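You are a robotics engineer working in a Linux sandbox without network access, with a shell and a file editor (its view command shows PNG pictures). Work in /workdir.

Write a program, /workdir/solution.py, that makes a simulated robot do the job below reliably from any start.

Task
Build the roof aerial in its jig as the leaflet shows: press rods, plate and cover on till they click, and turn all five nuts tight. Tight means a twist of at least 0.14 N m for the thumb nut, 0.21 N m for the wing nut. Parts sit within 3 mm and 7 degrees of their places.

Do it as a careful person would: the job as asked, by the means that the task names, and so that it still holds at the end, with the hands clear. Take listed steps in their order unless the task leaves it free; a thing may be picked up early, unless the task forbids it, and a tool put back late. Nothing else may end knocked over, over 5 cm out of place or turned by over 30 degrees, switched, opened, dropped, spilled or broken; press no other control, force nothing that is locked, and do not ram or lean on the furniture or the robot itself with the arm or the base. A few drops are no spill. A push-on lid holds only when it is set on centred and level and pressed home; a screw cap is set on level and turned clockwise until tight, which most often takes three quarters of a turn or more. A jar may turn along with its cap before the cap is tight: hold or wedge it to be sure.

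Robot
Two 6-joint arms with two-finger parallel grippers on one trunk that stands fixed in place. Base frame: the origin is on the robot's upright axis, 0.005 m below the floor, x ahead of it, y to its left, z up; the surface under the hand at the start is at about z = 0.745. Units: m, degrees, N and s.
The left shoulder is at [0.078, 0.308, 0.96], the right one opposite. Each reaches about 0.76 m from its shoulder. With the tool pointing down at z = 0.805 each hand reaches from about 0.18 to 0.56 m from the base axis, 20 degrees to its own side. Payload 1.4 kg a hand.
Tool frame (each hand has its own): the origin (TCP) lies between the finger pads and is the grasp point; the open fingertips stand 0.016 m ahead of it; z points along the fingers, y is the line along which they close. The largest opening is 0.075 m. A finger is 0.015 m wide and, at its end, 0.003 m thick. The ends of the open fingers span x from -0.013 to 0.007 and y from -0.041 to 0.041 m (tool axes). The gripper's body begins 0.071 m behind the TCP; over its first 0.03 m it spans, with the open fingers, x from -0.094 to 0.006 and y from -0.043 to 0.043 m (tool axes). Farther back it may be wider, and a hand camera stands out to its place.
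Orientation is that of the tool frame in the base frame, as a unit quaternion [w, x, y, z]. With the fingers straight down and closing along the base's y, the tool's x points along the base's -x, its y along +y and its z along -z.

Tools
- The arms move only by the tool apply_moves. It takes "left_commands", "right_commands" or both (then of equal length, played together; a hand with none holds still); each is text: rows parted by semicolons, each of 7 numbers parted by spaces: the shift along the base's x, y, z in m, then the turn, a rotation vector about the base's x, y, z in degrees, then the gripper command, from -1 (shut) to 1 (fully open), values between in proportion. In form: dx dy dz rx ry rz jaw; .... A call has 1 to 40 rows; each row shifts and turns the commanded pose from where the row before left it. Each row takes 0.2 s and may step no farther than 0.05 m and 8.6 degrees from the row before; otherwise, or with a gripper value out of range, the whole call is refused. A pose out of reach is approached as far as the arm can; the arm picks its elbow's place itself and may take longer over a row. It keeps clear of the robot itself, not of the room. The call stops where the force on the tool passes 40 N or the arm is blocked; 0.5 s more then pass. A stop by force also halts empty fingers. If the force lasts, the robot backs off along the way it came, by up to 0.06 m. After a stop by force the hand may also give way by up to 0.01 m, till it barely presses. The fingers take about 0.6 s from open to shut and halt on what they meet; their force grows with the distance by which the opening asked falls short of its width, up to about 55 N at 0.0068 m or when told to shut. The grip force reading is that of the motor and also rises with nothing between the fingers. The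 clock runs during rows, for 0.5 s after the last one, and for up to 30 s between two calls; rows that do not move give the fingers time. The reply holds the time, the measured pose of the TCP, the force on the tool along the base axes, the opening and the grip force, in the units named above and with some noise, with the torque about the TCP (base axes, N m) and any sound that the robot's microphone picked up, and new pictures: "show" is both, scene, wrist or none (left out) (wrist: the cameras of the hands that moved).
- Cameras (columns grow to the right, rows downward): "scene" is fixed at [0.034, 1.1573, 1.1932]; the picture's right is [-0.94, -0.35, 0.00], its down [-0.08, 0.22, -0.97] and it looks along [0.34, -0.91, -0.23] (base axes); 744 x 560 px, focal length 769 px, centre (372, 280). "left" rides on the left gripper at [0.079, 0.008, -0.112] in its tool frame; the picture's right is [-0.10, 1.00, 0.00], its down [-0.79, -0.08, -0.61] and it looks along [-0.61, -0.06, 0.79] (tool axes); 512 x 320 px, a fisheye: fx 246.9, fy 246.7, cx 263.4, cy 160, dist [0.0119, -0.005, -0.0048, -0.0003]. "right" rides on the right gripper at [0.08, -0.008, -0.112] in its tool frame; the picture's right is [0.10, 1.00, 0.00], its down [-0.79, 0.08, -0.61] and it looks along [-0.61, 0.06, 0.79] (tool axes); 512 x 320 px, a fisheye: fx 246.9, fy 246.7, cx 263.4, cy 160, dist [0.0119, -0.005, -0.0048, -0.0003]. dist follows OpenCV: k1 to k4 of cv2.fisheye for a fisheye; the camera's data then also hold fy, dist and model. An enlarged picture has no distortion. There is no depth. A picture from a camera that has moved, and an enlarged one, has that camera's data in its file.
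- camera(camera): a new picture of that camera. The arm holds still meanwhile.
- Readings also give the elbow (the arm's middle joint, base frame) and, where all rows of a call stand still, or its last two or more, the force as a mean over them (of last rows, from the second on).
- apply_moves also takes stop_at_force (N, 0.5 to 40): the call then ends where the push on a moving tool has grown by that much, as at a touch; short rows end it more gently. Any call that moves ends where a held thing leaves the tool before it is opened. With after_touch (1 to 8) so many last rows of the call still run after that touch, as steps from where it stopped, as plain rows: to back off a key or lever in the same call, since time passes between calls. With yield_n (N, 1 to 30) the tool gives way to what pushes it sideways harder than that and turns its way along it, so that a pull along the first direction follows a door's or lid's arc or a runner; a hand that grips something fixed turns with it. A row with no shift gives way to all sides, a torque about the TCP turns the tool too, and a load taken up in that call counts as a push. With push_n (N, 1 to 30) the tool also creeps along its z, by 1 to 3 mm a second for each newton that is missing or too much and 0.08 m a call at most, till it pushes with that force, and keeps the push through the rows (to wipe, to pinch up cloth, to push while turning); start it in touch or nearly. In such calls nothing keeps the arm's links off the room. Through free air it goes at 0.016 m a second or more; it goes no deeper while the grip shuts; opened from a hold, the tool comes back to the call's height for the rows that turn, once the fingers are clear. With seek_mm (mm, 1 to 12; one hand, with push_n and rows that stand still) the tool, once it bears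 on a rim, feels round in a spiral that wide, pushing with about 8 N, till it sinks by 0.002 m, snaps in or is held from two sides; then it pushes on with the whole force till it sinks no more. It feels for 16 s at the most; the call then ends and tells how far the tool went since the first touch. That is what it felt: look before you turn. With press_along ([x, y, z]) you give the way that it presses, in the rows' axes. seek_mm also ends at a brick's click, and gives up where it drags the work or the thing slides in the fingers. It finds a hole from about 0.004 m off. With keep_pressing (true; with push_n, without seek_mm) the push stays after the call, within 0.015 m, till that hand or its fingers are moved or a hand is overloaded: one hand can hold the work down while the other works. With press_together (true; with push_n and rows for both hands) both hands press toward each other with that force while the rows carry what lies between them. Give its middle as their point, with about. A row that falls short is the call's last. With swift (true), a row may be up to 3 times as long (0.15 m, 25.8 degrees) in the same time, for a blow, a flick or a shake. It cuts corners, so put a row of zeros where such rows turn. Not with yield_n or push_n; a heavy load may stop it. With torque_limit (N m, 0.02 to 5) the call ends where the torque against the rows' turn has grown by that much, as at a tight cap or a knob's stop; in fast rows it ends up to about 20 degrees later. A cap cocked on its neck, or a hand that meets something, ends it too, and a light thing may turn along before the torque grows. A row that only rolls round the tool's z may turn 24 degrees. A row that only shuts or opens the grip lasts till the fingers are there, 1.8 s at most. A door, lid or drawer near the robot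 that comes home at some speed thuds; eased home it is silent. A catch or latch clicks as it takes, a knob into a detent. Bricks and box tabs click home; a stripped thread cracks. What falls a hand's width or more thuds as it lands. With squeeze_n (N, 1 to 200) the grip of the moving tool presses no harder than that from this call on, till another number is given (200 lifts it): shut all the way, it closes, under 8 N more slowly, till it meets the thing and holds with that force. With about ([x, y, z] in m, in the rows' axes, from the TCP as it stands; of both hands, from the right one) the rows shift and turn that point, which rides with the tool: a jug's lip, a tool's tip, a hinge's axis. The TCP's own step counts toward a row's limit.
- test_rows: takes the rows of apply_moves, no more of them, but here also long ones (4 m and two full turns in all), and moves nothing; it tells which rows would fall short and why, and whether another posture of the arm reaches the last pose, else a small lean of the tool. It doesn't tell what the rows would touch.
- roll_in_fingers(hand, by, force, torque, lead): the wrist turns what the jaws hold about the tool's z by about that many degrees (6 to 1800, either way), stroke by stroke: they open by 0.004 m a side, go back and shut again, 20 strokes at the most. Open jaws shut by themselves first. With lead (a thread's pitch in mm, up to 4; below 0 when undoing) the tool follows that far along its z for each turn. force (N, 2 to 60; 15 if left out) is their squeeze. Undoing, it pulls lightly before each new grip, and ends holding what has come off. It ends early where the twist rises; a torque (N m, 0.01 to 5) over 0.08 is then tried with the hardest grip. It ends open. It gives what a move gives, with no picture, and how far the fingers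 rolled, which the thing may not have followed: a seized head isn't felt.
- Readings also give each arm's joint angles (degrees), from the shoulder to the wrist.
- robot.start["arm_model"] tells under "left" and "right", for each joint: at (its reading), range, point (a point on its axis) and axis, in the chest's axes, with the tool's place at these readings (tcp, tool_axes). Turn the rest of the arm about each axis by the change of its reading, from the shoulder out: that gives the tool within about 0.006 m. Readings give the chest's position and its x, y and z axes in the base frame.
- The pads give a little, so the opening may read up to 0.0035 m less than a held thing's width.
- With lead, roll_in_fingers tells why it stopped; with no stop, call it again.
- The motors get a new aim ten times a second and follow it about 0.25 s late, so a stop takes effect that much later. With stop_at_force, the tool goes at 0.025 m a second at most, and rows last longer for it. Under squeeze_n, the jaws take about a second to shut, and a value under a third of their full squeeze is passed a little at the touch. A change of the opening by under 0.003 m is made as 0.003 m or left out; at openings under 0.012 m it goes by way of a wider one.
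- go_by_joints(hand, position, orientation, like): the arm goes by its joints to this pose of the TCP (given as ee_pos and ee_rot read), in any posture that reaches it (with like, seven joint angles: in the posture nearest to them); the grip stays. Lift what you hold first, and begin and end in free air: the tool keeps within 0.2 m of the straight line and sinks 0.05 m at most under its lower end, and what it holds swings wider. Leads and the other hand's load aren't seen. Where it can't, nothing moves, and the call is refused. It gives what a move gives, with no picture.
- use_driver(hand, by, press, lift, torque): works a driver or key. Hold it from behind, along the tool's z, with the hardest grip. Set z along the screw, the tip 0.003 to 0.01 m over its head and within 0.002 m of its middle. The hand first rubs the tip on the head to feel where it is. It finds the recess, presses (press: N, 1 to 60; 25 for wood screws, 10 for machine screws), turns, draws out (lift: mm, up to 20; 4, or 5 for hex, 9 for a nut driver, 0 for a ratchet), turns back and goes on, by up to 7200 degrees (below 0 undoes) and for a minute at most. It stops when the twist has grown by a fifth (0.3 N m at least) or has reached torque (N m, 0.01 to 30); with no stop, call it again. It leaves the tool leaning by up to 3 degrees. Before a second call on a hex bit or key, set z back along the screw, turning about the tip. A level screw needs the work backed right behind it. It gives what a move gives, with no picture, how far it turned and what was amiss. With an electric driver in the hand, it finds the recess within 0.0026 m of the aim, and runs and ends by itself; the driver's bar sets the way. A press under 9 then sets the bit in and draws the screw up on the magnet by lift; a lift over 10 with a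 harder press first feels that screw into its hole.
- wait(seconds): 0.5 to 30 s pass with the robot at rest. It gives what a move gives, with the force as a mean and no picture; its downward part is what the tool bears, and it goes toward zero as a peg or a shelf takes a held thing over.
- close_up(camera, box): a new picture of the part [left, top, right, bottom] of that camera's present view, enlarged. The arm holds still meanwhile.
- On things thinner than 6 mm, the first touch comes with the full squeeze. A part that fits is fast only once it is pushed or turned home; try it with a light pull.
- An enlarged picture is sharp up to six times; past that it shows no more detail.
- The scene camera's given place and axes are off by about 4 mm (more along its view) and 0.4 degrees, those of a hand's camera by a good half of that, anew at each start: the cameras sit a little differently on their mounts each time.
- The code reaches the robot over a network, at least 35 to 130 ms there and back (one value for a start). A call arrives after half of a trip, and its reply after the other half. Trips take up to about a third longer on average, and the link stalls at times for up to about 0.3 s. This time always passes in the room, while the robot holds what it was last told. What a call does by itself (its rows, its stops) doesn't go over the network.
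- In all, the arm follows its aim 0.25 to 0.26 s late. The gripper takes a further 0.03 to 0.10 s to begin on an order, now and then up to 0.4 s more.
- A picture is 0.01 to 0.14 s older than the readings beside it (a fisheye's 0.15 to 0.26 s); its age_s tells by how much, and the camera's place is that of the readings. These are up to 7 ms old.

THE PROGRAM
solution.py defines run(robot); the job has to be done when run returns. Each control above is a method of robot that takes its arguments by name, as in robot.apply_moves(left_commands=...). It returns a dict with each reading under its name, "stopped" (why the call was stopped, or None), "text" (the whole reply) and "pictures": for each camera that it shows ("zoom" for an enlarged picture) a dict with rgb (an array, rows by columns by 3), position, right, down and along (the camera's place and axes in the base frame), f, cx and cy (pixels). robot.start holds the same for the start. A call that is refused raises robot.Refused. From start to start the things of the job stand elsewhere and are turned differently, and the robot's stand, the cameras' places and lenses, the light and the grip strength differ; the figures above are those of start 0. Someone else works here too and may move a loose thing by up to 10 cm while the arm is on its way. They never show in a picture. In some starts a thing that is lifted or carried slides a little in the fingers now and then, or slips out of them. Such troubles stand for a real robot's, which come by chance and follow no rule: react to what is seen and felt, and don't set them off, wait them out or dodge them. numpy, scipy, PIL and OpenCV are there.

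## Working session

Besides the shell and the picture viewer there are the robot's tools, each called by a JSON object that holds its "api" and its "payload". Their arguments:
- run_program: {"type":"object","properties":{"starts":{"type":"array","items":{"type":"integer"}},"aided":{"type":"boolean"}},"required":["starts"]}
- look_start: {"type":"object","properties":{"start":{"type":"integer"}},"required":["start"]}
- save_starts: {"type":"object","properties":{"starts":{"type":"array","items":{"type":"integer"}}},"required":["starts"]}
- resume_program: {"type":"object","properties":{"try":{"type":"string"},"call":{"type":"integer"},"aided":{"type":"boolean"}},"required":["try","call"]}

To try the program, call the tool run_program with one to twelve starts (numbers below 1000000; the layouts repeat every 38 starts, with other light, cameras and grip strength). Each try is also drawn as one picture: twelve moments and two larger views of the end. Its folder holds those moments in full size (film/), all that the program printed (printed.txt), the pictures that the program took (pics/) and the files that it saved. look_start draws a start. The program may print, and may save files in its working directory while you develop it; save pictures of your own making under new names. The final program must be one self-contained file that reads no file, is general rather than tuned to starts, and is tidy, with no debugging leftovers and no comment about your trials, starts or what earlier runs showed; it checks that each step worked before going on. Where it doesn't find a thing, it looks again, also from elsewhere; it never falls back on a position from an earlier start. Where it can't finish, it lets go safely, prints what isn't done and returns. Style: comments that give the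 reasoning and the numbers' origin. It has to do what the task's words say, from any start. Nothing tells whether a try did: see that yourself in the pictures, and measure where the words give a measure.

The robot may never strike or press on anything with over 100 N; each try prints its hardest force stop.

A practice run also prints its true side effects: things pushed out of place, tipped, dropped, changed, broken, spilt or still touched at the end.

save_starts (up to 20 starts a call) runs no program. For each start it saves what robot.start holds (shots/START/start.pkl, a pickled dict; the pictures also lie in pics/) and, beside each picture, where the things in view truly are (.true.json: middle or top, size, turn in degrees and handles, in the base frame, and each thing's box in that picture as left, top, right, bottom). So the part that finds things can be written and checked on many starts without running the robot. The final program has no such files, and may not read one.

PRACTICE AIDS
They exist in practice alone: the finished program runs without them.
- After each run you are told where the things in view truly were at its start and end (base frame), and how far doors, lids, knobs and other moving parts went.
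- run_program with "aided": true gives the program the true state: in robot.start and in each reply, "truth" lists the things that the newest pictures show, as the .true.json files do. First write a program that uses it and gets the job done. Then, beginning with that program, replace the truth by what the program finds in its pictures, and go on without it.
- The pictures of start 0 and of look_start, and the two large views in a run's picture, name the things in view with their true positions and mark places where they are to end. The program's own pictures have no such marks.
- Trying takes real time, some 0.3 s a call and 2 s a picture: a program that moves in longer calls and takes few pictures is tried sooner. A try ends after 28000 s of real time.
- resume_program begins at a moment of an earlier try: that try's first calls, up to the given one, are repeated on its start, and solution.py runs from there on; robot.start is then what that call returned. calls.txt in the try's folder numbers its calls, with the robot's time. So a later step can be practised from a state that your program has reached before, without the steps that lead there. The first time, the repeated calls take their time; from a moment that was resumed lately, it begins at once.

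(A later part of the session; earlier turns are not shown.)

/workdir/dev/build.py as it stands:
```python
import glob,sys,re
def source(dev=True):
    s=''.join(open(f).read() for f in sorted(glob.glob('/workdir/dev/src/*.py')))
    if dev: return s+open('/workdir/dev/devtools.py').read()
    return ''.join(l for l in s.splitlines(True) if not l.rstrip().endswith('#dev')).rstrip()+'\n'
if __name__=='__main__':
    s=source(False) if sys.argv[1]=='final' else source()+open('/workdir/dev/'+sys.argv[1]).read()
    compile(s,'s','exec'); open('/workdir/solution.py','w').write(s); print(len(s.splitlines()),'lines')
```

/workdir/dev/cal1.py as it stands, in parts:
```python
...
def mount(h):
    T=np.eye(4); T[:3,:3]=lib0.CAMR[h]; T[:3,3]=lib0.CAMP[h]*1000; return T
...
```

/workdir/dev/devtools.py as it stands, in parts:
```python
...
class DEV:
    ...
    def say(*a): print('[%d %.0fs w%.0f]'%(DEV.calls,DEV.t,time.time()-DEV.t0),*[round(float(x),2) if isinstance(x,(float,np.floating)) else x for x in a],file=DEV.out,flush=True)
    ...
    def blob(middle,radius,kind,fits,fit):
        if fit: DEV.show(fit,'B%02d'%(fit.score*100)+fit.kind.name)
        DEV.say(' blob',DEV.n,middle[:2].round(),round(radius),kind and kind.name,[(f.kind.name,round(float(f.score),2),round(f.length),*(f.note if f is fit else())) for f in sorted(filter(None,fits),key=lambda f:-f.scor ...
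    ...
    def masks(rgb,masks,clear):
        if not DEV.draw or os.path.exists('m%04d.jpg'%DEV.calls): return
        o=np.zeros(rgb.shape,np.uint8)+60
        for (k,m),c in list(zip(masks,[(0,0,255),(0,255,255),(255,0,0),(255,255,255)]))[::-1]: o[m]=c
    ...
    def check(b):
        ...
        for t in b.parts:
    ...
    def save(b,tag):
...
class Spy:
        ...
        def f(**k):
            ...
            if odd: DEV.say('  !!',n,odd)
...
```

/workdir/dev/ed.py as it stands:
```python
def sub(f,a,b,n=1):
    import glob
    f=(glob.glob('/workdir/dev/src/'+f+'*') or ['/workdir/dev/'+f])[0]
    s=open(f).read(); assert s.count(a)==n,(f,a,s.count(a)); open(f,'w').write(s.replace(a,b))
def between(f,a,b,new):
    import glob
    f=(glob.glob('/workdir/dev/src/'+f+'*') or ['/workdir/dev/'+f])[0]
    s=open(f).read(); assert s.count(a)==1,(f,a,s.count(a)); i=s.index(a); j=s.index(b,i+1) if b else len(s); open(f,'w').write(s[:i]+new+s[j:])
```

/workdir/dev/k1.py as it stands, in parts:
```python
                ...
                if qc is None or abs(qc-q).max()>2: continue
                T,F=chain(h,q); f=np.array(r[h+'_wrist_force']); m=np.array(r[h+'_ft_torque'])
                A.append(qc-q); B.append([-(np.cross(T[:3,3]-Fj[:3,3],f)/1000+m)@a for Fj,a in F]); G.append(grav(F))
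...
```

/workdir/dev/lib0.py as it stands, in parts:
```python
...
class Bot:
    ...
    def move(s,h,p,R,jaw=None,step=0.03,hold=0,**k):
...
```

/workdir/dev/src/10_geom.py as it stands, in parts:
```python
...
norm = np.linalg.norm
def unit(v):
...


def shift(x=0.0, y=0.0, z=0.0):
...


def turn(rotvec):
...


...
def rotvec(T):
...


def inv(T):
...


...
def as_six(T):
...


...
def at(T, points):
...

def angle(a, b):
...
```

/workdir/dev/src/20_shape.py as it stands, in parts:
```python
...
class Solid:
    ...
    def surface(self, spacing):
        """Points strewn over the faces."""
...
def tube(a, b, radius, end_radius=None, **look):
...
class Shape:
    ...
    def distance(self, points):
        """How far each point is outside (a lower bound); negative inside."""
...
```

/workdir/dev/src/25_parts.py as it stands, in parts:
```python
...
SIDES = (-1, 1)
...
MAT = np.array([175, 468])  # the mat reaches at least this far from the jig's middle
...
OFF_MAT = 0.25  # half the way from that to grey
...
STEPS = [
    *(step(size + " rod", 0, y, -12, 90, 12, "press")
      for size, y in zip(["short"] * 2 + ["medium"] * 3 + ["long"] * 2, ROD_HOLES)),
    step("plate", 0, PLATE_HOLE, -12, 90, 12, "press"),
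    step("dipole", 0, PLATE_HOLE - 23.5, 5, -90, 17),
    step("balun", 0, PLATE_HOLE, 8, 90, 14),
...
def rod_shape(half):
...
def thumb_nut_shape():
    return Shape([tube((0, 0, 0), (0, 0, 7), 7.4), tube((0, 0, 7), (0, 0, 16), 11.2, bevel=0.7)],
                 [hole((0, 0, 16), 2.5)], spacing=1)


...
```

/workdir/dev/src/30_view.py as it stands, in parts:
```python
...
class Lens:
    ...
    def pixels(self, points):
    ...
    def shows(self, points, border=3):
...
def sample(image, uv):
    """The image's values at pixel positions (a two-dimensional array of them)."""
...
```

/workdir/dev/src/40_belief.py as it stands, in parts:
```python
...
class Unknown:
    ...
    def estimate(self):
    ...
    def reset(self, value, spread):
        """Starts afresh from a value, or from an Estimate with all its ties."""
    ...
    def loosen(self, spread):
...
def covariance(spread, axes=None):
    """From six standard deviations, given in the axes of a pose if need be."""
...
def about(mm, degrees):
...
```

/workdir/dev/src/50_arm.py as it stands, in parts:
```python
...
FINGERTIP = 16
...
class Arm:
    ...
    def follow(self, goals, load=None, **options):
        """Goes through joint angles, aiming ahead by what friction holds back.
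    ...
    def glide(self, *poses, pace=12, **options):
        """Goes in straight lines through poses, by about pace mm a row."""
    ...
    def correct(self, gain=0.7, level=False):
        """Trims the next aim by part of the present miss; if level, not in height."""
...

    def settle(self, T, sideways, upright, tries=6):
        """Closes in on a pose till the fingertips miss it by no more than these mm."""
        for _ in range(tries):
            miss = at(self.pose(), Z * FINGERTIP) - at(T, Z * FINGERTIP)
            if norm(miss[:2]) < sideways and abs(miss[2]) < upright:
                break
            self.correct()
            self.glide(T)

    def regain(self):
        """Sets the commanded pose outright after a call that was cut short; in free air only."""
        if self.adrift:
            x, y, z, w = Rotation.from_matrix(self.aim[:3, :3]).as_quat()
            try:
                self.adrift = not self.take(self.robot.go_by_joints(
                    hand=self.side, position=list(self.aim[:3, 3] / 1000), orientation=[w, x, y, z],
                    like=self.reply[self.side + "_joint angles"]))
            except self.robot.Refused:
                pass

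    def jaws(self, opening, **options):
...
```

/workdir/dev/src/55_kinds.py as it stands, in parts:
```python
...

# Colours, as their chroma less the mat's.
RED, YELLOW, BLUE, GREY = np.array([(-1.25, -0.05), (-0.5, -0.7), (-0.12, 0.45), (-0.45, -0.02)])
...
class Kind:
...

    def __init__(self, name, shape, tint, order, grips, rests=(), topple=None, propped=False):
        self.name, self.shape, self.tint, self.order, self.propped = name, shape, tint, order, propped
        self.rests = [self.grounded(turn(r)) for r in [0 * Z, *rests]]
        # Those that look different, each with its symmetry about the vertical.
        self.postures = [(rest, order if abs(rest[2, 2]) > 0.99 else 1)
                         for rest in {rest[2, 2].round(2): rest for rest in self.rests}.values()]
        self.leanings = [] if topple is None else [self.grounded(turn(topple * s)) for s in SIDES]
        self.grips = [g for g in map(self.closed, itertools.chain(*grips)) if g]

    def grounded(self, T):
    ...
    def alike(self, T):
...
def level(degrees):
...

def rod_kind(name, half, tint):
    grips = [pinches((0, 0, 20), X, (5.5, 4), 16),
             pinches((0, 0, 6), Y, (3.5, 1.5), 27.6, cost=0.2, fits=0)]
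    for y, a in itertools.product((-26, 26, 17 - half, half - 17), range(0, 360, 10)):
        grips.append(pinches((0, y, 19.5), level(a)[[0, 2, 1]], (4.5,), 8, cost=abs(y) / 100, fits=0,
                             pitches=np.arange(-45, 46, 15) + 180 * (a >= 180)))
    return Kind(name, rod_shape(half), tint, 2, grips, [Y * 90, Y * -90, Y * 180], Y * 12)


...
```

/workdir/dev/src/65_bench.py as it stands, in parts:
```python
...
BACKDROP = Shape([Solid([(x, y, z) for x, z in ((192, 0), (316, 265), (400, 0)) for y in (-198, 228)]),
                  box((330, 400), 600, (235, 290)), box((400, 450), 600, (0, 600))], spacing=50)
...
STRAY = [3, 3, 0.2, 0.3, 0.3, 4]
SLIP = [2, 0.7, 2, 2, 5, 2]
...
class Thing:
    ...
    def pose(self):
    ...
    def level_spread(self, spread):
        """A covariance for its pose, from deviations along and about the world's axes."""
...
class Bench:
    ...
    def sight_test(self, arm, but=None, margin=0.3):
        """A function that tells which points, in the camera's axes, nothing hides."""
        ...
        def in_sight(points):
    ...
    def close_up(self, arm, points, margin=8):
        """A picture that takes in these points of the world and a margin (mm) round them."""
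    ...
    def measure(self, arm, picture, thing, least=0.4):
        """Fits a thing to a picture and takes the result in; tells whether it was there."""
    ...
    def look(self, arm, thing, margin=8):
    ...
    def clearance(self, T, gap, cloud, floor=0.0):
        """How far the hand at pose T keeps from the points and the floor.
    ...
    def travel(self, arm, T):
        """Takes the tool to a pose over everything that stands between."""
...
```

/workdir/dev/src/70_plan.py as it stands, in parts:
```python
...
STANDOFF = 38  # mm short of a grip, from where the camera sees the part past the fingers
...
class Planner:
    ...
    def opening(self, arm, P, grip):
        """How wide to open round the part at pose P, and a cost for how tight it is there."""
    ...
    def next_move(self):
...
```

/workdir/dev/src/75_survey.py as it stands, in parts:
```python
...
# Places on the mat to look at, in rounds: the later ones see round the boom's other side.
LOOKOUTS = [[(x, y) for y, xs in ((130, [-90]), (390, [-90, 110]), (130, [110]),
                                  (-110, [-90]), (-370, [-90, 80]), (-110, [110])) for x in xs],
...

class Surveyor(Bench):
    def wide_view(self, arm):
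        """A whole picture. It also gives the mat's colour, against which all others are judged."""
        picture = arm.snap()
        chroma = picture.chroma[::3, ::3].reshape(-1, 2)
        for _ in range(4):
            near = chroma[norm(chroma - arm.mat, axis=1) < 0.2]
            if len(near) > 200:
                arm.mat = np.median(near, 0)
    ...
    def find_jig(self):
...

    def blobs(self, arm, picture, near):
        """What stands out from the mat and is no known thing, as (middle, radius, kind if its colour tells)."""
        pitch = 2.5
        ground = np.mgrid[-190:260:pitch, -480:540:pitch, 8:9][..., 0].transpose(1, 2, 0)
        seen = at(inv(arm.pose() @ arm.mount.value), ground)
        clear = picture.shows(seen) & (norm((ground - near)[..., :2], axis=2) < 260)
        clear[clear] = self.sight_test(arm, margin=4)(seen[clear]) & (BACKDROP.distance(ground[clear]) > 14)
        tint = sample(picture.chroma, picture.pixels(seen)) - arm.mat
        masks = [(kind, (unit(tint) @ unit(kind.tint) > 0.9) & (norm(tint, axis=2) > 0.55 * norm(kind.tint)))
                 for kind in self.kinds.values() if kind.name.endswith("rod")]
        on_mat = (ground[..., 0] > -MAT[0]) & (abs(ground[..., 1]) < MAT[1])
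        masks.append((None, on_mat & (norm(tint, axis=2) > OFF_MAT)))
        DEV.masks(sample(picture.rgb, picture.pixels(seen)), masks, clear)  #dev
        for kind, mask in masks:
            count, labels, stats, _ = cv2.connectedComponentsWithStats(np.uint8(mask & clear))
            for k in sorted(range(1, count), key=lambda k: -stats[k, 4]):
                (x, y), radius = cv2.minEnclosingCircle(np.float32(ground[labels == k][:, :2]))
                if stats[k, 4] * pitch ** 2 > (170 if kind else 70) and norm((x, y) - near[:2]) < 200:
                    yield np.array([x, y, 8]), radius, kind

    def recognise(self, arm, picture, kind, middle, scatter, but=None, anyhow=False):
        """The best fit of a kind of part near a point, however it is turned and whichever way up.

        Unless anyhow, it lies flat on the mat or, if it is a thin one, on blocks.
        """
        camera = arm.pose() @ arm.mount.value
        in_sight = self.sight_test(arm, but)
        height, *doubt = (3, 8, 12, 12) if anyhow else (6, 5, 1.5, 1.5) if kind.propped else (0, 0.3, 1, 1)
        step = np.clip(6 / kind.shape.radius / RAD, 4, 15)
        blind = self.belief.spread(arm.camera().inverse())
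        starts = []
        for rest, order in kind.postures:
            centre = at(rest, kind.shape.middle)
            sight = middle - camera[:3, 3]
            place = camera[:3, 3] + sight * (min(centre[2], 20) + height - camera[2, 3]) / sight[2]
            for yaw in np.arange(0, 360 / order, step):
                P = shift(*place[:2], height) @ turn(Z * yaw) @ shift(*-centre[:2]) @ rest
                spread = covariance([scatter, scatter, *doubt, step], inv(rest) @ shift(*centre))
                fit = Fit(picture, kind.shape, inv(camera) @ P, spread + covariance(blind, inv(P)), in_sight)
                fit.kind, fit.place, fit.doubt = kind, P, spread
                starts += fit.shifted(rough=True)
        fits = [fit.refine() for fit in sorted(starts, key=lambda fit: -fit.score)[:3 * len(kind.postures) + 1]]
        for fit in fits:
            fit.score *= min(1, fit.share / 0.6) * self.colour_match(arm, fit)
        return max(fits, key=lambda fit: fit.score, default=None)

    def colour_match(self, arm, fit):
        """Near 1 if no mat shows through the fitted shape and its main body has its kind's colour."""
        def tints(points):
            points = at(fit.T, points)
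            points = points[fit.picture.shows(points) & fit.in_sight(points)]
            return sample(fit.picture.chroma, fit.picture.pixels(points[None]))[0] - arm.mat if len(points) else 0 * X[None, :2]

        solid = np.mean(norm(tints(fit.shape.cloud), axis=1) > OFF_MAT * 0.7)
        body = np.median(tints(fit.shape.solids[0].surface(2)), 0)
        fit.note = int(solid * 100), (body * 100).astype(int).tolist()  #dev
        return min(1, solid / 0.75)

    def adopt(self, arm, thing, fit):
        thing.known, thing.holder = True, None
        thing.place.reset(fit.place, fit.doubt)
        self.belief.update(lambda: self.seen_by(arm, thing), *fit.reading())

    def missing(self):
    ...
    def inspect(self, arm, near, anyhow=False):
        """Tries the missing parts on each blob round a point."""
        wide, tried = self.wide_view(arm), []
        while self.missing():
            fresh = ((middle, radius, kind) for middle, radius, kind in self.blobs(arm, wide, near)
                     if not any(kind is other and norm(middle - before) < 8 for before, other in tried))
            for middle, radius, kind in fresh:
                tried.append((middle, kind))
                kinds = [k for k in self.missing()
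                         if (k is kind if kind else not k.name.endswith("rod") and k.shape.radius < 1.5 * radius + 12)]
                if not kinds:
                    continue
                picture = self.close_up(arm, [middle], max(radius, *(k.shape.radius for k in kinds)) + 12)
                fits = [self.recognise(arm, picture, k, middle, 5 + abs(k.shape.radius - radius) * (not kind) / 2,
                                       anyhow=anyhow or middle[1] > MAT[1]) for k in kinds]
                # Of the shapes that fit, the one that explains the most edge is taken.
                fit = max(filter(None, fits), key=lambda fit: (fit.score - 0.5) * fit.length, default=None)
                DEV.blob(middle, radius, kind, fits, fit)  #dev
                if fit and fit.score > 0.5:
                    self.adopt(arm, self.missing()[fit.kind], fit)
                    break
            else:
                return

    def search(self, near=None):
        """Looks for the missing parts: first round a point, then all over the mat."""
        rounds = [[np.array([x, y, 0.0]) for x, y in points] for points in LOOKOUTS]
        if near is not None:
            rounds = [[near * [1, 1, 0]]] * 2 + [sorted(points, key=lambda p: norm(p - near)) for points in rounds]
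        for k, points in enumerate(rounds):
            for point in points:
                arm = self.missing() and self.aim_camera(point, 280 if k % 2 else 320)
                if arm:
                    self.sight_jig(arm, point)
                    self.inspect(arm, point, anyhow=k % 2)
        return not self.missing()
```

View /workdir/dev/m.png

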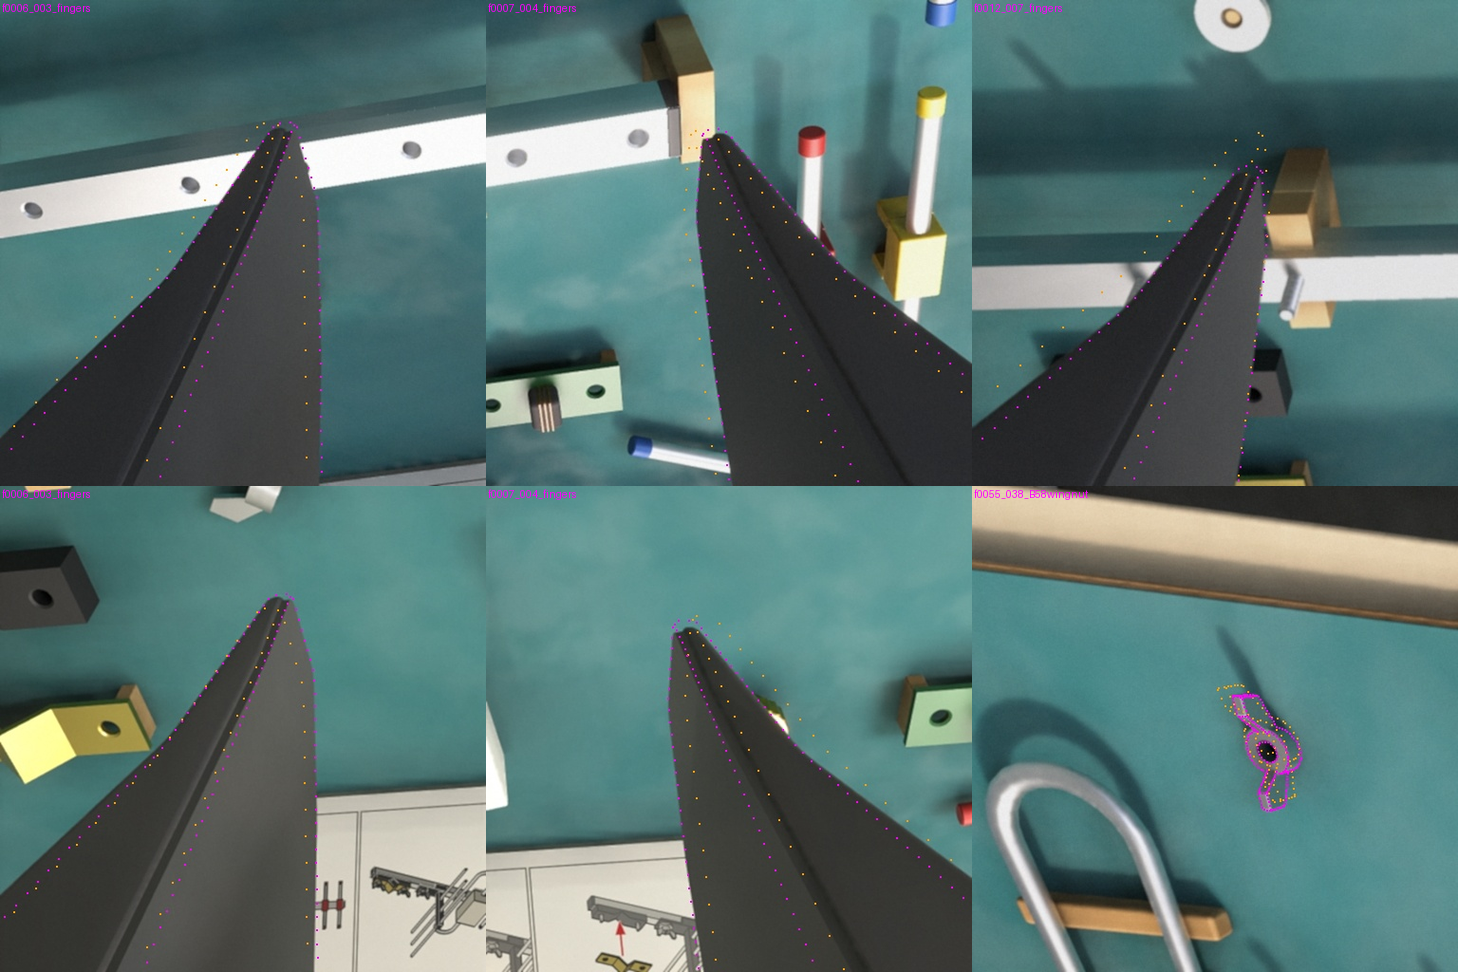

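```bash
cd /workdir/dev; python3 - <<'E'
from ed import *
between('75','LOOKOUTS = ','class Surveyor','''LOOKOUTS = [[(x * s, y) for y, s in ((130, 1), (390, -1), (-110, 1), (-370, -1)) for x in (-115, 0, 115)],
            [(x, y) for y in (450, 260, 60, -60, -240, -420) for x in (-150, -50, 50, 170)]]
# True fits find two thirds or more of their edges; a wrong shape finds little over half.
CONVINCING = 0.62


''')
between('75','    def blobs(','    def recognise','''    def blobs(self, arm, picture, near):
        """Points on whatever stands out from the mat and is no known thing, each with its blob's radius."""
        pitch = 2.5
        ground = np.mgrid[-195:260:pitch, -480:540:pitch, 8:9][..., 0].transpose(1, 2, 0)
        seen = at(inv(arm.pose() @ arm.mount.value), ground)
        clear = picture.shows(seen) & (norm((ground - near)[..., :2], axis=2) < 270)
        clear[clear] = self.sight_test(arm, margin=4)(seen[clear]) & (BACKDROP.distance(ground[clear]) > 14)
        tint = sample(picture.chroma, picture.pixels(seen)) - arm.mat

        def thick(mask, cells):
            return cv2.morphologyEx(np.uint8(mask), cv2.MORPH_OPEN, np.ones((cells, cells), np.uint8)) > 0

        def pieces(mask):
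            count, labels, stats, _ = cv2.connectedComponentsWithStats(np.uint8(mask & clear))
            for k in sorted(range(1, count), key=lambda k: -stats[k, 4]):
                if stats[k, 4] * pitch ** 2 > 45:
                    (x, y), radius = cv2.minEnclosingCircle(np.float32(ground[labels == k][:, :2]))
                    yield np.array([x, y, 8]), radius, labels == k

        # A rod's clip also shows by its colour where the rod has rolled off the mat.
        for colour in (RED, YELLOW, BLUE):
            for middle, _, _ in pieces(thick(has_colour(tint, colour), 3)):
                yield middle, 0
        other = (ground[..., 0] > -MAT[0]) & (abs(ground[..., 1]) < MAT[1]) & (norm(tint, axis=2) > OFF_MAT)
        DEV.masks(sample(picture.rgb, picture.pixels(seen)), [(0, has_colour(tint, c)) for c in (RED, YELLOW, BLUE)] + [(0, other)], clear)  #dev
        for middle, radius, mask in pieces(other):
            for core, _, _ in pieces(thick(mask, 7)):
                yield core, radius
            yield middle, radius

''')
between('75','        def tints(points):','    def adopt','''        def tints(points):
            points = at(fit.T, points)
            points = np.r_[points[:1], points[fit.picture.shows(points) & fit.in_sight(points)]]
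            return sample(fit.picture.chroma, fit.picture.pixels(points[None]))[0] - arm.mat

        solid = np.mean(norm(tints(fit.shape.cloud), axis=1) > OFF_MAT * 0.7)
        body = tints(fit.shape.solids[0].surface(2))
        shares = {colour: has_colour(body, colour).mean() for colour in (RED, YELLOW, BLUE)}
        # Glare whitens brass and plastic alike, so only a wrong colour counts against a fit.
        wrong = max(share for colour, share in shares.items() if colour != fit.kind.colour)
        fit.note = int(solid * 100), int(wrong * 100)  #dev
        return min(1, solid / 0.55) * min(1, 1.2 - 0.5 * wrong)

''')
sub('75',"Near 1 if no mat shows through the fitted shape and its main body has its kind's colour.","1 if no mat shows through the fitted shape and its main body has no other kind's colour.")
between('75','        wide, tried = self.wide_view','    def search','''        wide, tried = self.wide_view(arm), []
        while self.missing():
            for middle, radius in self.blobs(arm, wide, near):
                if norm((middle - near)[:2]) > 190 or any(
                        norm(middle - before) < 8 and (size or not radius) for before, size in tried):
                    continue
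                tried.append((middle, radius))
                kinds = [k for k in self.kinds.values() if (k.shape.radius < 2.2 * radius + 12 if radius else k.is_rod)]
                if not set(kinds) & set(self.missing()):
                    continue
                picture = self.close_up(arm, [middle], min(max(k.shape.radius for k in kinds), 1.3 * radius or 80) + 12)
                loose = anyhow or middle[1] > MAT[1]
                # Of the shapes that fit, the one that explains the most edge is taken. Kinds that
                # aren't missing join in, so that one of them isn't mistaken for another.
                fits = []
                for kind in sorted(kinds, key=lambda k: k not in self.missing()):
                    if kind in self.missing() or any(f.score > CONVINCING for f in fits):
                        fits += self.recognise(arm, picture, kind, middle, 4 + kind.shape.radius / 8, anyhow=loose)
                fit = max(fits, key=lambda f: (f.score - 0.55) * f.length, default=None)
                DEV.blob(middle, radius, None, fits, fit)  #dev
                if fit and fit.score > CONVINCING and fit.kind in self.missing():
                    self.adopt(arm, self.missing()[fit.kind], fit)
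                    break
            else:
                return

''')
sub('75','''        return max(fits, key=lambda fit: fit.score, default=None)
''','''        return sorted(fits, key=lambda fit: -fit.score)[:1]
''')
sub('75','The best fit of a kind of part near a point, however it is turned and whichever way up.','The best fit, if any, of a kind of part near a point, however it is turned and whichever way up.')
between('55','# Colours, as their','Grip = ','''# The parts' colours, as their chroma less the mat's.
RED, YELLOW, BLUE, GREY = (-1.25, -0.05), (-0.5, -0.7), (-0.12, 0.45), None


def has_colour(tint, colour):
    return (unit(tint) @ unit(np.array(colour)) > 0.9) & (norm(tint, axis=-1) > 0.55 * norm(colour))


''')
sub('55','''name, shape, tint, order, grips,''','name, shape, colour, order, grips,')
sub('55','''self.tint, self.order, self.propped = name, shape, tint, order, propped
''','''self.colour, self.order, self.propped = name, shape, colour, order, propped
        self.is_rod = name.endswith("rod")
''')
sub('55','half, tint):','half, colour):'); sub('55','rod_shape(half), tint','rod_shape(half), colour')
sub('25','[tube((0, 0, 0), (0, 0, 7), 7.4), tube((0, 0, 7), (0, 0, 16), 11.2, bevel=0.7)]','[tube((0, 0, 7), (0, 0, 16), 11.2, bevel=0.7), tube((0, 0, 0), (0, 0, 7), 7.4)]')
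between('50','    def settle(','    def regain','''    def settle(self, T, sideways, upright, points=(Z * FINGERTIP,), tries=6):
        """Closes in on a pose till these points of the tool miss it by no more than so many mm."""
        for _ in range(tries):
            miss = at(self.pose(), points) - at(T, points)
            if norm(miss[:, :2], axis=1).max() < sideways and abs(miss[:, 2].mean()) < upright:
                break
            self.correct()
            self.glide(T)
        DEV.say("   settle", _, (at(self.pose(), points) - at(T, points)).ravel())  #dev

''')
E
cat > src/80_handle.py <<'E'
# ----------------------------------------------------------------------------
# Taking parts up and letting them go
# ----------------------------------------------------------------------------

class Mishap(Exception):
    """A part isn't where it was thought to be; the step starts over."""


class Handler(Surveyor):
    def lose(self, thing, why):
        if thing.holder:
            self.let_go(thing)
        thing.known = False
        raise Mishap(why)

    def find_again(self, arm, thing):
        """Measures a loose part from close by, without trusting how it was turned."""
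        middle = thing.middle()
        picture = self.close_up(arm, at(thing.pose(), thing.shape.corners))
        if self.measure(arm, picture, thing, CONVINCING):
            return
        for anyhow in (False, True):
            for fit in self.recognise(arm, picture, thing.kind, middle, 10, thing, anyhow):
                DEV.blob(middle, 0, None, [fit], fit)  #dev
                if fit.score > CONVINCING - 0.07:
                    return self.adopt(arm, thing, fit)
        self.lose(thing, "it has moved")

    def check_hold(self, thing):
        """Measures how a part sits in the fingers."""
        arm = thing.holder
        if arm.gap > 2:
            if self.look(arm, thing):
                return
            thing.place.loosen(9 * covariance(SLIP, inv(thing.place.value)))
            if self.look(arm, thing, 20):
                return
        self.lose(thing, "it has slipped from the fingers")

    def pick(self, thing, move):
        arm, grip = move.arm, move.grip
        planner = Planner(self, thing)
        back = shift(0, 0, -STANDOFF)
        P = thing.pose()
        for _ in range(3):
            arm.opening, cost = planner.opening(arm, P, grip)
            before = P @ grip.T
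            self.travel(arm, before @ back)
            self.find_again(arm, thing)
            P = min(thing.kind.alike(thing.pose()), key=lambda T: norm(rotvec(inv(P) @ T)))
            change = as_six(inv(before) @ P @ grip.T)
            if norm(change[3:]) > 20 or norm(change[:3]) > 25:
                raise Mishap("it lies otherwise than it seemed")
            if norm(change[:2]) < 6:
                break
        T = P @ grip.T
        arm.correct()
        arm.glide(T @ shift(0, 0, -14))
        arm.settle(T @ shift(0, 0, -14), (arm.opening - grip.width) / 2 - 1.5, 3)
        arm.correct()
        arm.glide(T, pace=7)
        arm.settle(T, 1.3, 1.0, tries=3)
        arm.jaws(0, squeeze_n=200)
        DEV.say("   gap", arm.gap, grip.width, arm.reply[arm.side + "_grasp_force"])  #dev
        if not -4.5 < arm.gap - grip.width < 3:
            arm.jaws(grip.width + 10)
            arm.glide(T @ back)
            thing.place.loosen(thing.level_spread(STRAY))
            raise Mishap("the fingers missed it")
        # Closing, the fingers draw the part to their middle and square it up.
        hold = inv(arm.pose()) @ P
        hold[1, 3] = inv(grip.T)[1, 3]
        thing.holder, arm.held = arm, thing
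        thing.place.reset(hold, covariance([1, 0.5, 1, 1.5, 2, 1.5], inv(hold) @ shift(0, 0, 10)))
        self.lift(arm, planner.cloud)
        self.check_hold(thing)

    def lift(self, arm, cloud):
        """Draws the hand and what it holds away, by the way that leaves them the most room."""
        T = arm.pose(arm.goal)
        cloud = cloud[norm(cloud - T[:3, 3], axis=1) < 230]

        def room(offset):
            moved = shift(*offset) @ T
            room = self.clearance(moved, arm.gap if arm.held else arm.opening, cloud, -99)
            if arm.held:
                points = at(inv(moved @ arm.held.place.value), cloud)
                points = points[norm(points - arm.held.shape.middle, axis=1) < arm.held.shape.radius + 6]
                room = min(room, arm.held.shape.distance(points).min(initial=99))
            return min(room, 5)

        ways = [(first, first + away * STANDOFF)
                for first in [3 * Z, -3 * T[:3, 2]] + [3 * Z + 8 * level(a) for a in range(0, 360, 45)] * bool(arm.held)
                for away in (Z, unit(Z - T[:3, 2]), -T[:3, 2])]
        best = -np.inf
        for first, last in ways:
            merit = -sum(np.exp(-room(first + (last - first) * t) / 2) for t in np.linspace(0, 1, 7))
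            if merit > best + 0.3:
                best, way = merit, (first, last)
            if best > -1:
                break
        DEV.say("   lift", way, best)  #dev
        arm.glide(*(shift(*offset) @ T for offset in way))

    def let_go(self, thing, side=5):
        arm = thing.holder
        thing.place.reset(arm.tool() @ thing.place.estimate(), about(0.5, 1))
        thing.holder = arm.held = None
        arm.jaws(arm.gap + 1.5 + 2 * side)

    def set_down(self, thing, target):
        """Puts the held part on the mat; if it leans a little, it rocks upright."""
        arm, kind = thing.holder, thing.kind

        def tool(height):
            return shift(0, 0, height) @ target @ inv(thing.place.value)

        self.travel(arm, tool(25))
        self.check_hold(thing)
        arm.correct()
        arm.glide(tool(6))
        arm.correct()
        arm.glide(tool(0))
        arm.settle(tool(0), 4, 0.8, tries=2)
        self.let_go(thing)
        up = min((rest[2, :3] for rest in kind.rests), key=lambda up: angle(up, target[2, :3]))
        rocked = turn(unit(np.cross(up, target[2, :3])) * angle(up, target[2, :3]))
        thing.place.reset(kind.grounded(target @ rocked), about(0, 0))
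        thing.place.loosen(thing.level_spread(STRAY))
        arm.glide(arm.pose(arm.goal) @ shift(0, 0, -12), shift(0, 0, 12) @ arm.pose(arm.goal) @ shift(0, 0, -STANDOFF))
        self.find_again(arm, thing)


E
cat > src/85_build.py <<'E'
# ----------------------------------------------------------------------------
# Fitting the parts
# ----------------------------------------------------------------------------

class Builder(Handler):
    def sight_seat(self, arm, thing, seat):
        """Measures the jig and the held part in the same picture, so that the arm's errors drop out."""
        points = np.r_[at(thing.pose(), thing.shape.corners), [seat[:3, 3] + Y * 55 * s for s in SIDES]]
        picture = self.close_up(arm, points)
        self.measure(arm, picture, self.jig)
        if not self.measure(arm, picture, thing):
            self.check_hold(thing)

E
cat > r2.py <<'E'
def test(b):
    b.find_jig(); b.search(); DEV.check(b); DEV.save(b,'s')
    n=0
    for st in STEPS[:8]:
        c=[t for t in b.parts if t.kind.name==st.kind and t.known and not t.fitted and t.pose()[2,2]>.9]
        if not c: continue
        t=c[0]; m=Planner(b,t,t.kind.alike(st.seat)).next_move()
        if not m or not m.final: continue
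        try: b.pick(t,m)
        except Mishap as e: DEV.say('MISHAP',e); continue
        a=m.arm; seat=m.target; tool=lambda h: shift(0,0,h)@seat@inv(t.place.value)
        seat=min(t.kind.alike(seat),key=lambda S:norm(rotvec(inv(m.target@m.grip.T)@S@inv(t.place.value))))
        rel=lambda: as_six(inv(shift(*seat[:3,3]))@t.pose()@inv(seat)@shift(*seat[:3,3]))
        rep=lambda s: DEV.say('   ',s,rel(),'F',a.reply[a.side+'_wrist_force'],a.heard)
        b.travel(a,tool(st.entry+14)); b.sight_seat(a,t,seat); a.correct(); a.glide(tool(st.entry+3)); b.sight_seat(a,t,seat)
        a.settle(tool(st.entry+3),.5,1,[t.place.value[:3,3]]); rep('above')
        for h in (st.entry-3,st.entry-8,0):
            a.correct(level=True); a.glide(tool(h)); rep('h%d'%h)
        b.sight_seat(a,t,seat); rep('seen'); DEV.save(b,'in')
        for F in (4,8,12,16,20,24,28):
            T=a.pose(); f=T[:3,:3].T@(-Z*F); a.follow([a.goal]*2,load=[np.r_[f,np.cross(t.place.value[:3,3]/1000,f)]]*2); rep('F%d'%F)
            if 'click' in a.heard: break
        a.heard=[]
        a.follow([a.goal]*2); rep('relax'); b.let_go(t); t.fitted=True; b.lift(a,b.cloud()); t.place.loosen(about(2,3))
        pic=b.close_up(a,np.r_[at(t.pose(),t.shape.corners),[seat[:3,3]+Y*55*s for s in SIDES]]); b.measure(a,pic,b.jig); b.measure(a,pic,t); rep('end'); DEV.save(b,'r')
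def run(robot):
    DEV.out=open('out.txt','w')
    import traceback
    try: test(Builder(Spy(robot)))
    except Exception: DEV.say(traceback.format_exc())
E
python3 build.py r2.py
```

```text
1941 lines
```

{"api": "run_program", "payload": {"starts": [45,2], "aided": true}}

```text
start 45: the program ran to its end; ended at 240 s after 204 calls; force stops 0; side effects: none; picture: runs/015_start45/film.png
truly, at the start (base frame, m): dipole loop middle [0.518, -0.409, 0.761], turned -83.0 degrees; balun board middle [0.582, 0.185, 0.762], turned 7.0 degrees; reflector grid middle [0.527, -0.488, 0.803], turned 97.0 degrees; nylon washer middle [0.416, -0.233, 0.757], turned -83.0 degrees; mast saddle middle [0.582, -0.274, 0.752], turned -83.0 degrees; mast strap middle [0.644, -0.266, 0.764], turned -83.0 degrees; short director rod middle [0.342, 0.333, 0.758], turned -83.0 degrees; short director rod middle [0.52, 0.278, 0.758], turned -83.0 degrees; medium director rod middle [0.526, 0.391, 0.753], turned -85.0 degrees; medium director rod middle [0.516, 0.316, 0.758], turned -83.0 degrees; medium director rod middle [0.327, 0.395, 0.753], turned 104.0 degrees; long director rod middle [0.347, 0.295, 0.758], turned -83.0 degrees; long director rod middle [0.645, 0.293, 0.753], turned 158.0 degrees; terminal plate middle [0.328, 0.167, 0.762], turned 116.0 degrees; thumb nut middle [0.554, -0.011, 0.753], turned -20.0 degrees; terminal cover middle [0.356, 0.019, 0.76], turned 155.0 degrees
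truly, at the end (base frame, m): dipole loop middle [0.518, -0.409, 0.761], turned -83.0 degrees; balun board middle [0.582, 0.185, 0.762], turned 7.0 degrees; reflector grid middle [0.527, -0.488, 0.803], turned 97.0 degrees; nylon washer middle [0.416, -0.233, 0.757], turned -83.0 degrees; mast saddle middle [0.582, -0.274, 0.752], turned -83.0 degrees; mast strap middle [0.644, -0.266, 0.764], turned -83.0 degrees; short director rod middle [0.443, 0.207, 0.793], turned -83.0 degrees; short director rod middle [0.447, 0.169, 0.793], turned -83.0 degrees; medium director rod middle [0.526, 0.391, 0.753], turned -85.0 degrees; medium director rod middle [0.47, 0.136, 0.792], turned -62.0 degrees; medium director rod middle [0.327, 0.395, 0.753], turned 104.0 degrees; long director rod middle [0.477, 0.019, 0.798], turned -83.0 degrees; long director rod middle [0.645, 0.293, 0.753], turned 158.0 degrees; terminal plate middle [0.328, 0.167, 0.762], turned 116.0 degrees; thumb nut middle [0.554, -0.011, 0.753], turned -20.0 degrees; thumb nut middle [0.505, -0.006, 0.753], turned 55.0 degrees

start 2: the program ran to its end; ended at 215 s after 177 calls; force stops 0; side effects: none; picture: runs/015_start2/film.png
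truly, at the start (base frame, m): dipole loop middle [0.46, -0.386, 0.774], turned -92.0 degrees; balun board middle [0.616, 0.191, 0.775], turned -2.0 degrees; reflector grid middle [0.457, -0.465, 0.816], turned 88.0 degrees; nylon washer middle [0.387, -0.196, 0.77], turned -92.0 degrees; mast saddle middle [0.544, -0.262, 0.765], turned -92.0 degrees; mast strap middle [0.606, -0.264, 0.776], turned -92.0 degrees; short director rod middle [0.402, 0.375, 0.771], turned -92.0 degrees; short director rod middle [0.697, 0.276, 0.766], turned 40.0 degrees; medium director rod middle [0.4, 0.299, 0.771], turned -92.0 degrees; medium director rod middle [0.571, 0.331, 0.771], turned -92.0 degrees; medium director rod middle [0.404, 0.413, 0.771], turned -92.0 degrees; long director rod middle [0.401, 0.337, 0.771], turned -92.0 degrees; long director rod middle [0.572, 0.369, 0.771], turned -92.0 degrees; terminal plate middle [0.383, 0.222, 0.775], turned -20.0 degrees; thumb nut middle [0.594, 0.031, 0.766], turned -141.0 degrees; terminal cover middle [0.373, 0.026, 0.773], turned -88.0 degrees
truly, at the end (base frame, m): dipole loop middle [0.46, -0.386, 0.774], turned -92.0 degrees; balun board middle [0.616, 0.191, 0.775], turned -2.0 degrees; reflector grid middle [0.457, -0.465, 0.816], turned 88.0 degrees; nylon washer middle [0.387, -0.196, 0.77], turned -92.0 degrees; mast saddle middle [0.544, -0.262, 0.765], turned -92.0 degrees; mast strap middle [0.606, -0.264, 0.776], turned -92.0 degrees; short director rod middle [0.482, 0.235, 0.806], turned -92.0 degrees; short director rod middle [0.697, 0.276, 0.766], turned 40.0 degrees; medium director rod middle [0.498, 0.291, 0.771], turned -95.0 degrees; medium director rod middle [0.571, 0.331, 0.771],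 turned -92.0 degrees; medium director rod middle [0.479, 0.159, 0.805], turned -92.0 degrees; long director rod middle [0.401, 0.337, 0.771], turned -92.0 degrees; long director rod middle [0.572, 0.369, 0.771], turned -92.0 degrees; terminal plate middle [0.472, -0.049, 0.809], turned -92.0 degrees; thumb nut middle [0.594, 0.031, 0.766], turned -141.0 degrees; terminal cover middle [0.373, 0.026, 0.773], turned -88.0 degrees
```

```bash
cd /workdir/runs; for d in 015*; do echo $d; grep -E "part.*False|Error" $d/out.txt; done; grep -v swing 015_start2/out.txt | sed -n '/part strap/,$p' | cut -c1-170 | head -90
```

```text
015_start2
015_start45
[78 100s w162] part strap (array([ 141. , -214.2,   18.1]), 'z0 9.2 tilt 0 yaw -180')
[78 100s w162] part wing nut (array([-162.9,  -75.3,    7. ]), 'z0 0.0 tilt 88 yaw 176')
[78 100s w162] part wing nut (array([ -40.8, -131.8,    7. ]), 'z0 0.0 tilt 88 yaw 175')
[78 100s w162] plan short rod 1.23 left final [-84.  416.2  -0. ] -> [  0.  279.6  34. ] up 0 0 w 16.0 tip [-0.   0.  14.5] lean 0 0
[81 114s w168]   fit 52 l short rod  sc 0.8 len 303 d [-1.9 -0.6  0.4] [-0.5  0.2  0. ] sur 2.03
[82 116s w169]    settle 0 [-1.   0.1 -0. ]
[86 119s w172]    settle 2 [-1.7 -0.9 -2.7]
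[87 120s w173]    gap 15.0 16.0 51.0
[87 120s w173]    lift (array([0., 0., 3.]), array([ 0.,  0., 41.])) -0.57
[89 122s w176]   fit 53 l short rod held sc 0.8 len 175 d [-0.7  0.2  0.6] [-0.4 -0.1 -0.3] sur 0.98
[91 124s w179]   fit 54 l jig  sc 0.81 len 299 d [-0.5 -0.5  0.1] [-0. -0.  0.] sur 1.16
[91 124s w179]   fit 55 l short rod held sc 0.8 len 175 d [-0.2  0.   0.3] [-0.2  0.3 -0.1] sur 0.48
[93 126s w181]   fit 56 l jig  sc 0.8 len 264 d [-0.1 -0.1  0.4] [-0. -0. -0.] sur 0.91
[93 126s w181]   fit 57 l short rod held sc 0.78 len 175 d [-0.1  0.   0.1] [-0.1  0.2 -0. ] sur 0.26
[99 131s w188]    settle 5 [-0.6  0.5 -3.8]
[99 131s w188]     above [-0.6  0.5 11.2  0.3  0.2  0. ] F [1.1, -0.7, -0.7] []
[100 131s w190]     h9 [-0.3  0.5  8.1  0.1 -0.   0.1] F [3.4, 0.0, -0.9] []
[101 132s w191]     h4 [ 0.6  0.5  6.8  0.  -0.3  0.1] F [2.1, -0.7, -0.4] []
[102 133s w194]     h0 [-0.1  0.1  3.7  0.  -0.1  0. ] F [-1.9, -1.0, 0.5] []
[103 133s w195]   fit 58 l jig  sc 0.77 len 231 d [0.2 0.2 0.2] [-0.  -0.1 -0. ] sur 0.96
[103 133s w195]   fit 59 l short rod held sc 0.78 len 175 d [-0.1  0.   0.1] [-0.1  0.   0. ] sur 0.27
[103 133s w195]     seen [ 0.  -0.   3.8  0.  -0.2  0.1] F [-1.9, -1.0, 0.5] []
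[104 134s w198]     F4 [-0.3 -0.3  1.2  0.  -0.1  0. ] F [-0.3, 0.5, 4.8] []
[105 135s w201]     F8 [-0.3 -0.1  0.8  0.1 -0.   0. ] F [-2.6, 1.0, 6.5] []
[106 136s w205]     F12 [-0.4  0.   0.4  0.1 -0.  -0.1] F [-0.8, -0.1, 9.9] []
[107 137s w208]     F16 [-0.5 -0.4 -0.7  0.1  0.1 -0.1] F [-0.7, -1.1, 14.2] []
[108 138s w212]     F20 [-0.7 -0.4 -1.1  0.1  0.3 -0.1] F [-2.2, 0.1, 17.7] []
[109 139s w216]     F24 [-0.7 -0.2 -1.3  0.1  0.3 -0.1] F [1.8, 0.7, 22.9] []
[110 140s w219]   !! apply_moves ['heard: snap']
[110 140s w219]     F28 [-2.  -0.1 -2.4  0.1  0.4 -0.2] F [0.8, 0.6, 27.8] []
[111 142s w224]   !! apply_moves ['heard: pop']
[111 142s w224]     relax [-1.1 -0.1  1.8  0.  -0.   0. ] F [-0.5, -1.1, 0.6] []
[112 142s w226]    lift (array([0., 0., 3.]), array([ 0.,  0., 41.])) -0.88
[114 144s w228]   fit 60 l jig  sc 0.79 len 285 d [0.1 0.  0.5] [-0.  -0.1  0. ] sur 1.03
[114 144s w228]   fit 61 l short rod  sc 0.78 len 255 d [ 0.5 -0.   0.7] [-0.1  0.1 -0.1] sur 0.43
[114 144s w228]     end [-0.6 -0.1  2.4 -0.   0.1 -0. ] F [-2.5, 0.2, -0.8] []
[114 144s w228] plan medium rod 1.28 left final [-84.1 453.7   0. ] -> [  0.  203.6  34. ] up 0 0 w 16.0 tip [-0.   0.  14.5] lean 0 0
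[116 146s w232]   fit 62 l medium rod  sc 0.76 len 256 d [-0.1  0.1  0.1] [-0.2 -0.1 -0.2] sur 0.67
[117 148s w233]    settle 0 [-0.2 -0.2 -0.6]
[119 150s w234]    settle 1 [-1.1 -0.3  0. ]
[120 151s w237]    gap 15.1 16.0 51.0
[120 151s w237]    lift (array([0., 0., 3.]), array([ 0.,  0., 41.])) -0.57
[122 153s w241]   fit 63 l medium rod held sc 0.78 len 180 d [ 0.1  0.2 -0.3] [-0.4 -0.2 -0.1] sur 0.6
[124 156s w246]   fit 64 l jig  sc 0.81 len 291 d [-1.2 -0.2 -1.1] [ 0. -0.  0.] sur 2.42
[124 156s w247]   fit 65 l medium rod held sc 0.75 len 180 d [-0.1  0.1 -0. ] [-0.3  0.1 -0. ] sur 0.52
[126 158s w249]   fit 66 l jig  sc 0.81 len 289 d [ 0.4 -0.8  0.1] [ 0.  -0.1 -0.1] sur 1.85
[126 158s w249]   fit 67 l medium rod held sc 0.75 len 180 d [-0.1  0.   0. ] [-0.1 -0.  -0. ] sur 0.37
[128 160s w251]    settle 2 [ 0.2 -0.3  0. ]
[128 160s w251]     above [ 0.2 -0.3 15.  -0.1  0.1 -0. ] F [-1.3, 1.0, -0.8] []
[129 161s w252]     h9 [-0.1 -0.1  9.  -0.1 -0.2  0.1] F [0.0, -0.2, 0.2] []
[130 161s w254]     h4 [ 0.3 -0.3  5.4 -0.2 -0.3 -0. ] F [-0.2, 0.5, 0.0] []
[131 162s w257]     h0 [-0.3 -0.   1.5 -0.   0.1 -0.2] F [-2.8, 1.0, 2.2] []
[132 162s w258]   fit 68 l jig  sc 0.81 len 273 d [0.4 0.1 0.3] [ 0.  -0.1 -0. ] sur 1.23
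[132 162s w258]   fit 69 l medium rod held sc 0.77 len 180 d [-0.1  0.1  0.1] [ 0.7  0.1 -0.1] sur 0.87
[132 162s w258]     seen [-0.3 -0.1  1.6  0.2  0.1 -0.1] F [-2.8, 1.0, 2.2] []
[133 163s w262]     F4 [-0.2 -0.   1.1  0.4  0.1 -0.2] F [-0.4, 0.6, 5.5] []
[134 164s w265]     F8 [-0.6  0.2  0.1  0.4  0.1 -0.2] F [0.6, 0.8, 10.2] []
[135 165s w269]     F12 [-0.7  0.3 -0.4  0.6  0.2 -0.1] F [-0.5, 1.3, 12.9] []
[136 166s w273]   !! apply_moves ['heard: snap']
[136 166s w273]     F16 [-0.4  0.3 -1.5  0.6  0.1 -0.2] F [1.5, -0.3, 19.9] []
[137 167s w277]     F20 [-0.6  0.1 -2.2  0.7  0.1 -0.2] F [-1.2, 0.3, 20.4] []
[138 168s w281]     F24 [-1.   0.1 -3.1  0.6  0.3 -0.2] F [-1.0, 1.0, 25.3] []
[139 169s w284]     F28 [-2.6  0.6 -4.4  0.7  0.5 -0.1] F [-0.1, 1.1, 29.7] []
[140 171s w289]     relax [-0.9 -0.3  0.4  0.5  0.1 -0.1] F [-1.8, -0.3, 1.8] []
[141 172s w291]    lift (array([0., 0., 3.]), array([ 0.,  0., 41.])) -0.6
[143 173s w293]   fit 70 l jig  sc 0.81 len 289 d [-0.1 -0.  -0.1] [ 0.  -0.1  0. ] sur 0.78
[143 173s w293]   fit 71 l medium rod  sc 0.76 len 257 d [0.3 0.2 0.6] [-0.3 -0.  -0.2] sur 0.36
[143 173s w293]     end [-0.5 -0.2  1.   0.2  0.  -0.3] F [-0.8, 0.1, -1.4] []
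[143 173s w293] plan medium rod 1.39 left final [-84.1 340.    0. ] -> [  0.  165.6  34. ] up 0 0 w 16.0 tip [-0.  -1.  14.6] lean 10 10
[145 176s w296]   fit 72 l medium rod  sc 0.18 len 255 d [-1.4 -0.3 -0. ] [ 0.  -0.1 -2.1] sur None
[145 176s w296]  blob 73 [-84. 340.] 0 None [('medium rod', 0.12, 162, 23, 9)]
[145 176s w297]  blob 74 [-84. 340.] 0 None [('medium rod', 0.7, 197, 89, 29)]
[145 176s w297] MISHAP it lies otherwise than it seemed
[145 176s w298] plan medium rod 4.05 left via [-85.2 377.5   0.6] -> [-90. -30.   0.] up 0 0 w 10.91 tip [-1.4 26.  15.1] lean 30 30
[145 176s w299] plan long rod NONE [-84.  377.4  -0.   -0.8   0.9  89.9]
[145 176s w300] plan long rod NONE [-84.  377.4  -0.   -0.8   0.9  89.9]
[145 176s w300] plan plate 2.58 left final [-100.3  263.8   -0.1] -> [ 0.  -4.1 34. ] up 1 0 w 50.0 tip [-0.  -1.  15.3] lean 30 30
[147 184s w305]   fit 75 l plate  sc 0.82 len 472 d [ 1.   0.5 -0.5] [-0.1 -0.2  0.1] sur 1.49
[148 186s w306]    settle 0 [-1.  -1.6 -0. ]
[149 187s w307]    settle 0 [-1.1  0.7  0.1]
[150 188s w311]    gap 48.8 50.0 51.5
[150 188s w311]    lift (array([0., 0., 3.]), array([ 0.,  0., 41.])) -0.57
[152 190s w315]   fit 76 l plate held sc 0.8 len 389 d [0.2 0.4 0.3] [ 0.   0.2 -0.1] sur 0.56
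[154 195s w321]   fit 77 l jig  sc 0.76 len 147 d [-1.4 -0.   0.8] [-0.1 -0.  -0. ] sur 2.09
[154 195s w321]   fit 78 l plate held sc 0.79 len 389 d [-0.1  0.2  0.2] [-0.   0.   0.1] sur 1.24
[156 196s w323]   fit 79 l jig  sc 0.77 len 149 d [-0.5 -0.2  0.7] [-0.1 -0.   0. ] sur 2.12
[156 196s w323]   fit 80 l plate held sc 0.78 len 391 d [0.3 0.2 0.7] [ 0.3 -1.2  0.3] sur 5.37
[162 201s w329]    settle 5 [-0.4 -0.6 -0.4]
[162 201s w329]     above [-0.4 -0.6 14.6 -0.1  0.2  0.1] F [-0.3, -0.3, -0.6] []
[163 202s w331]     h9 [ 0.2 -1.4  8.9 -0.3 -0.3 -0.1] F [-1.3, 1.2, -1.0] []
```

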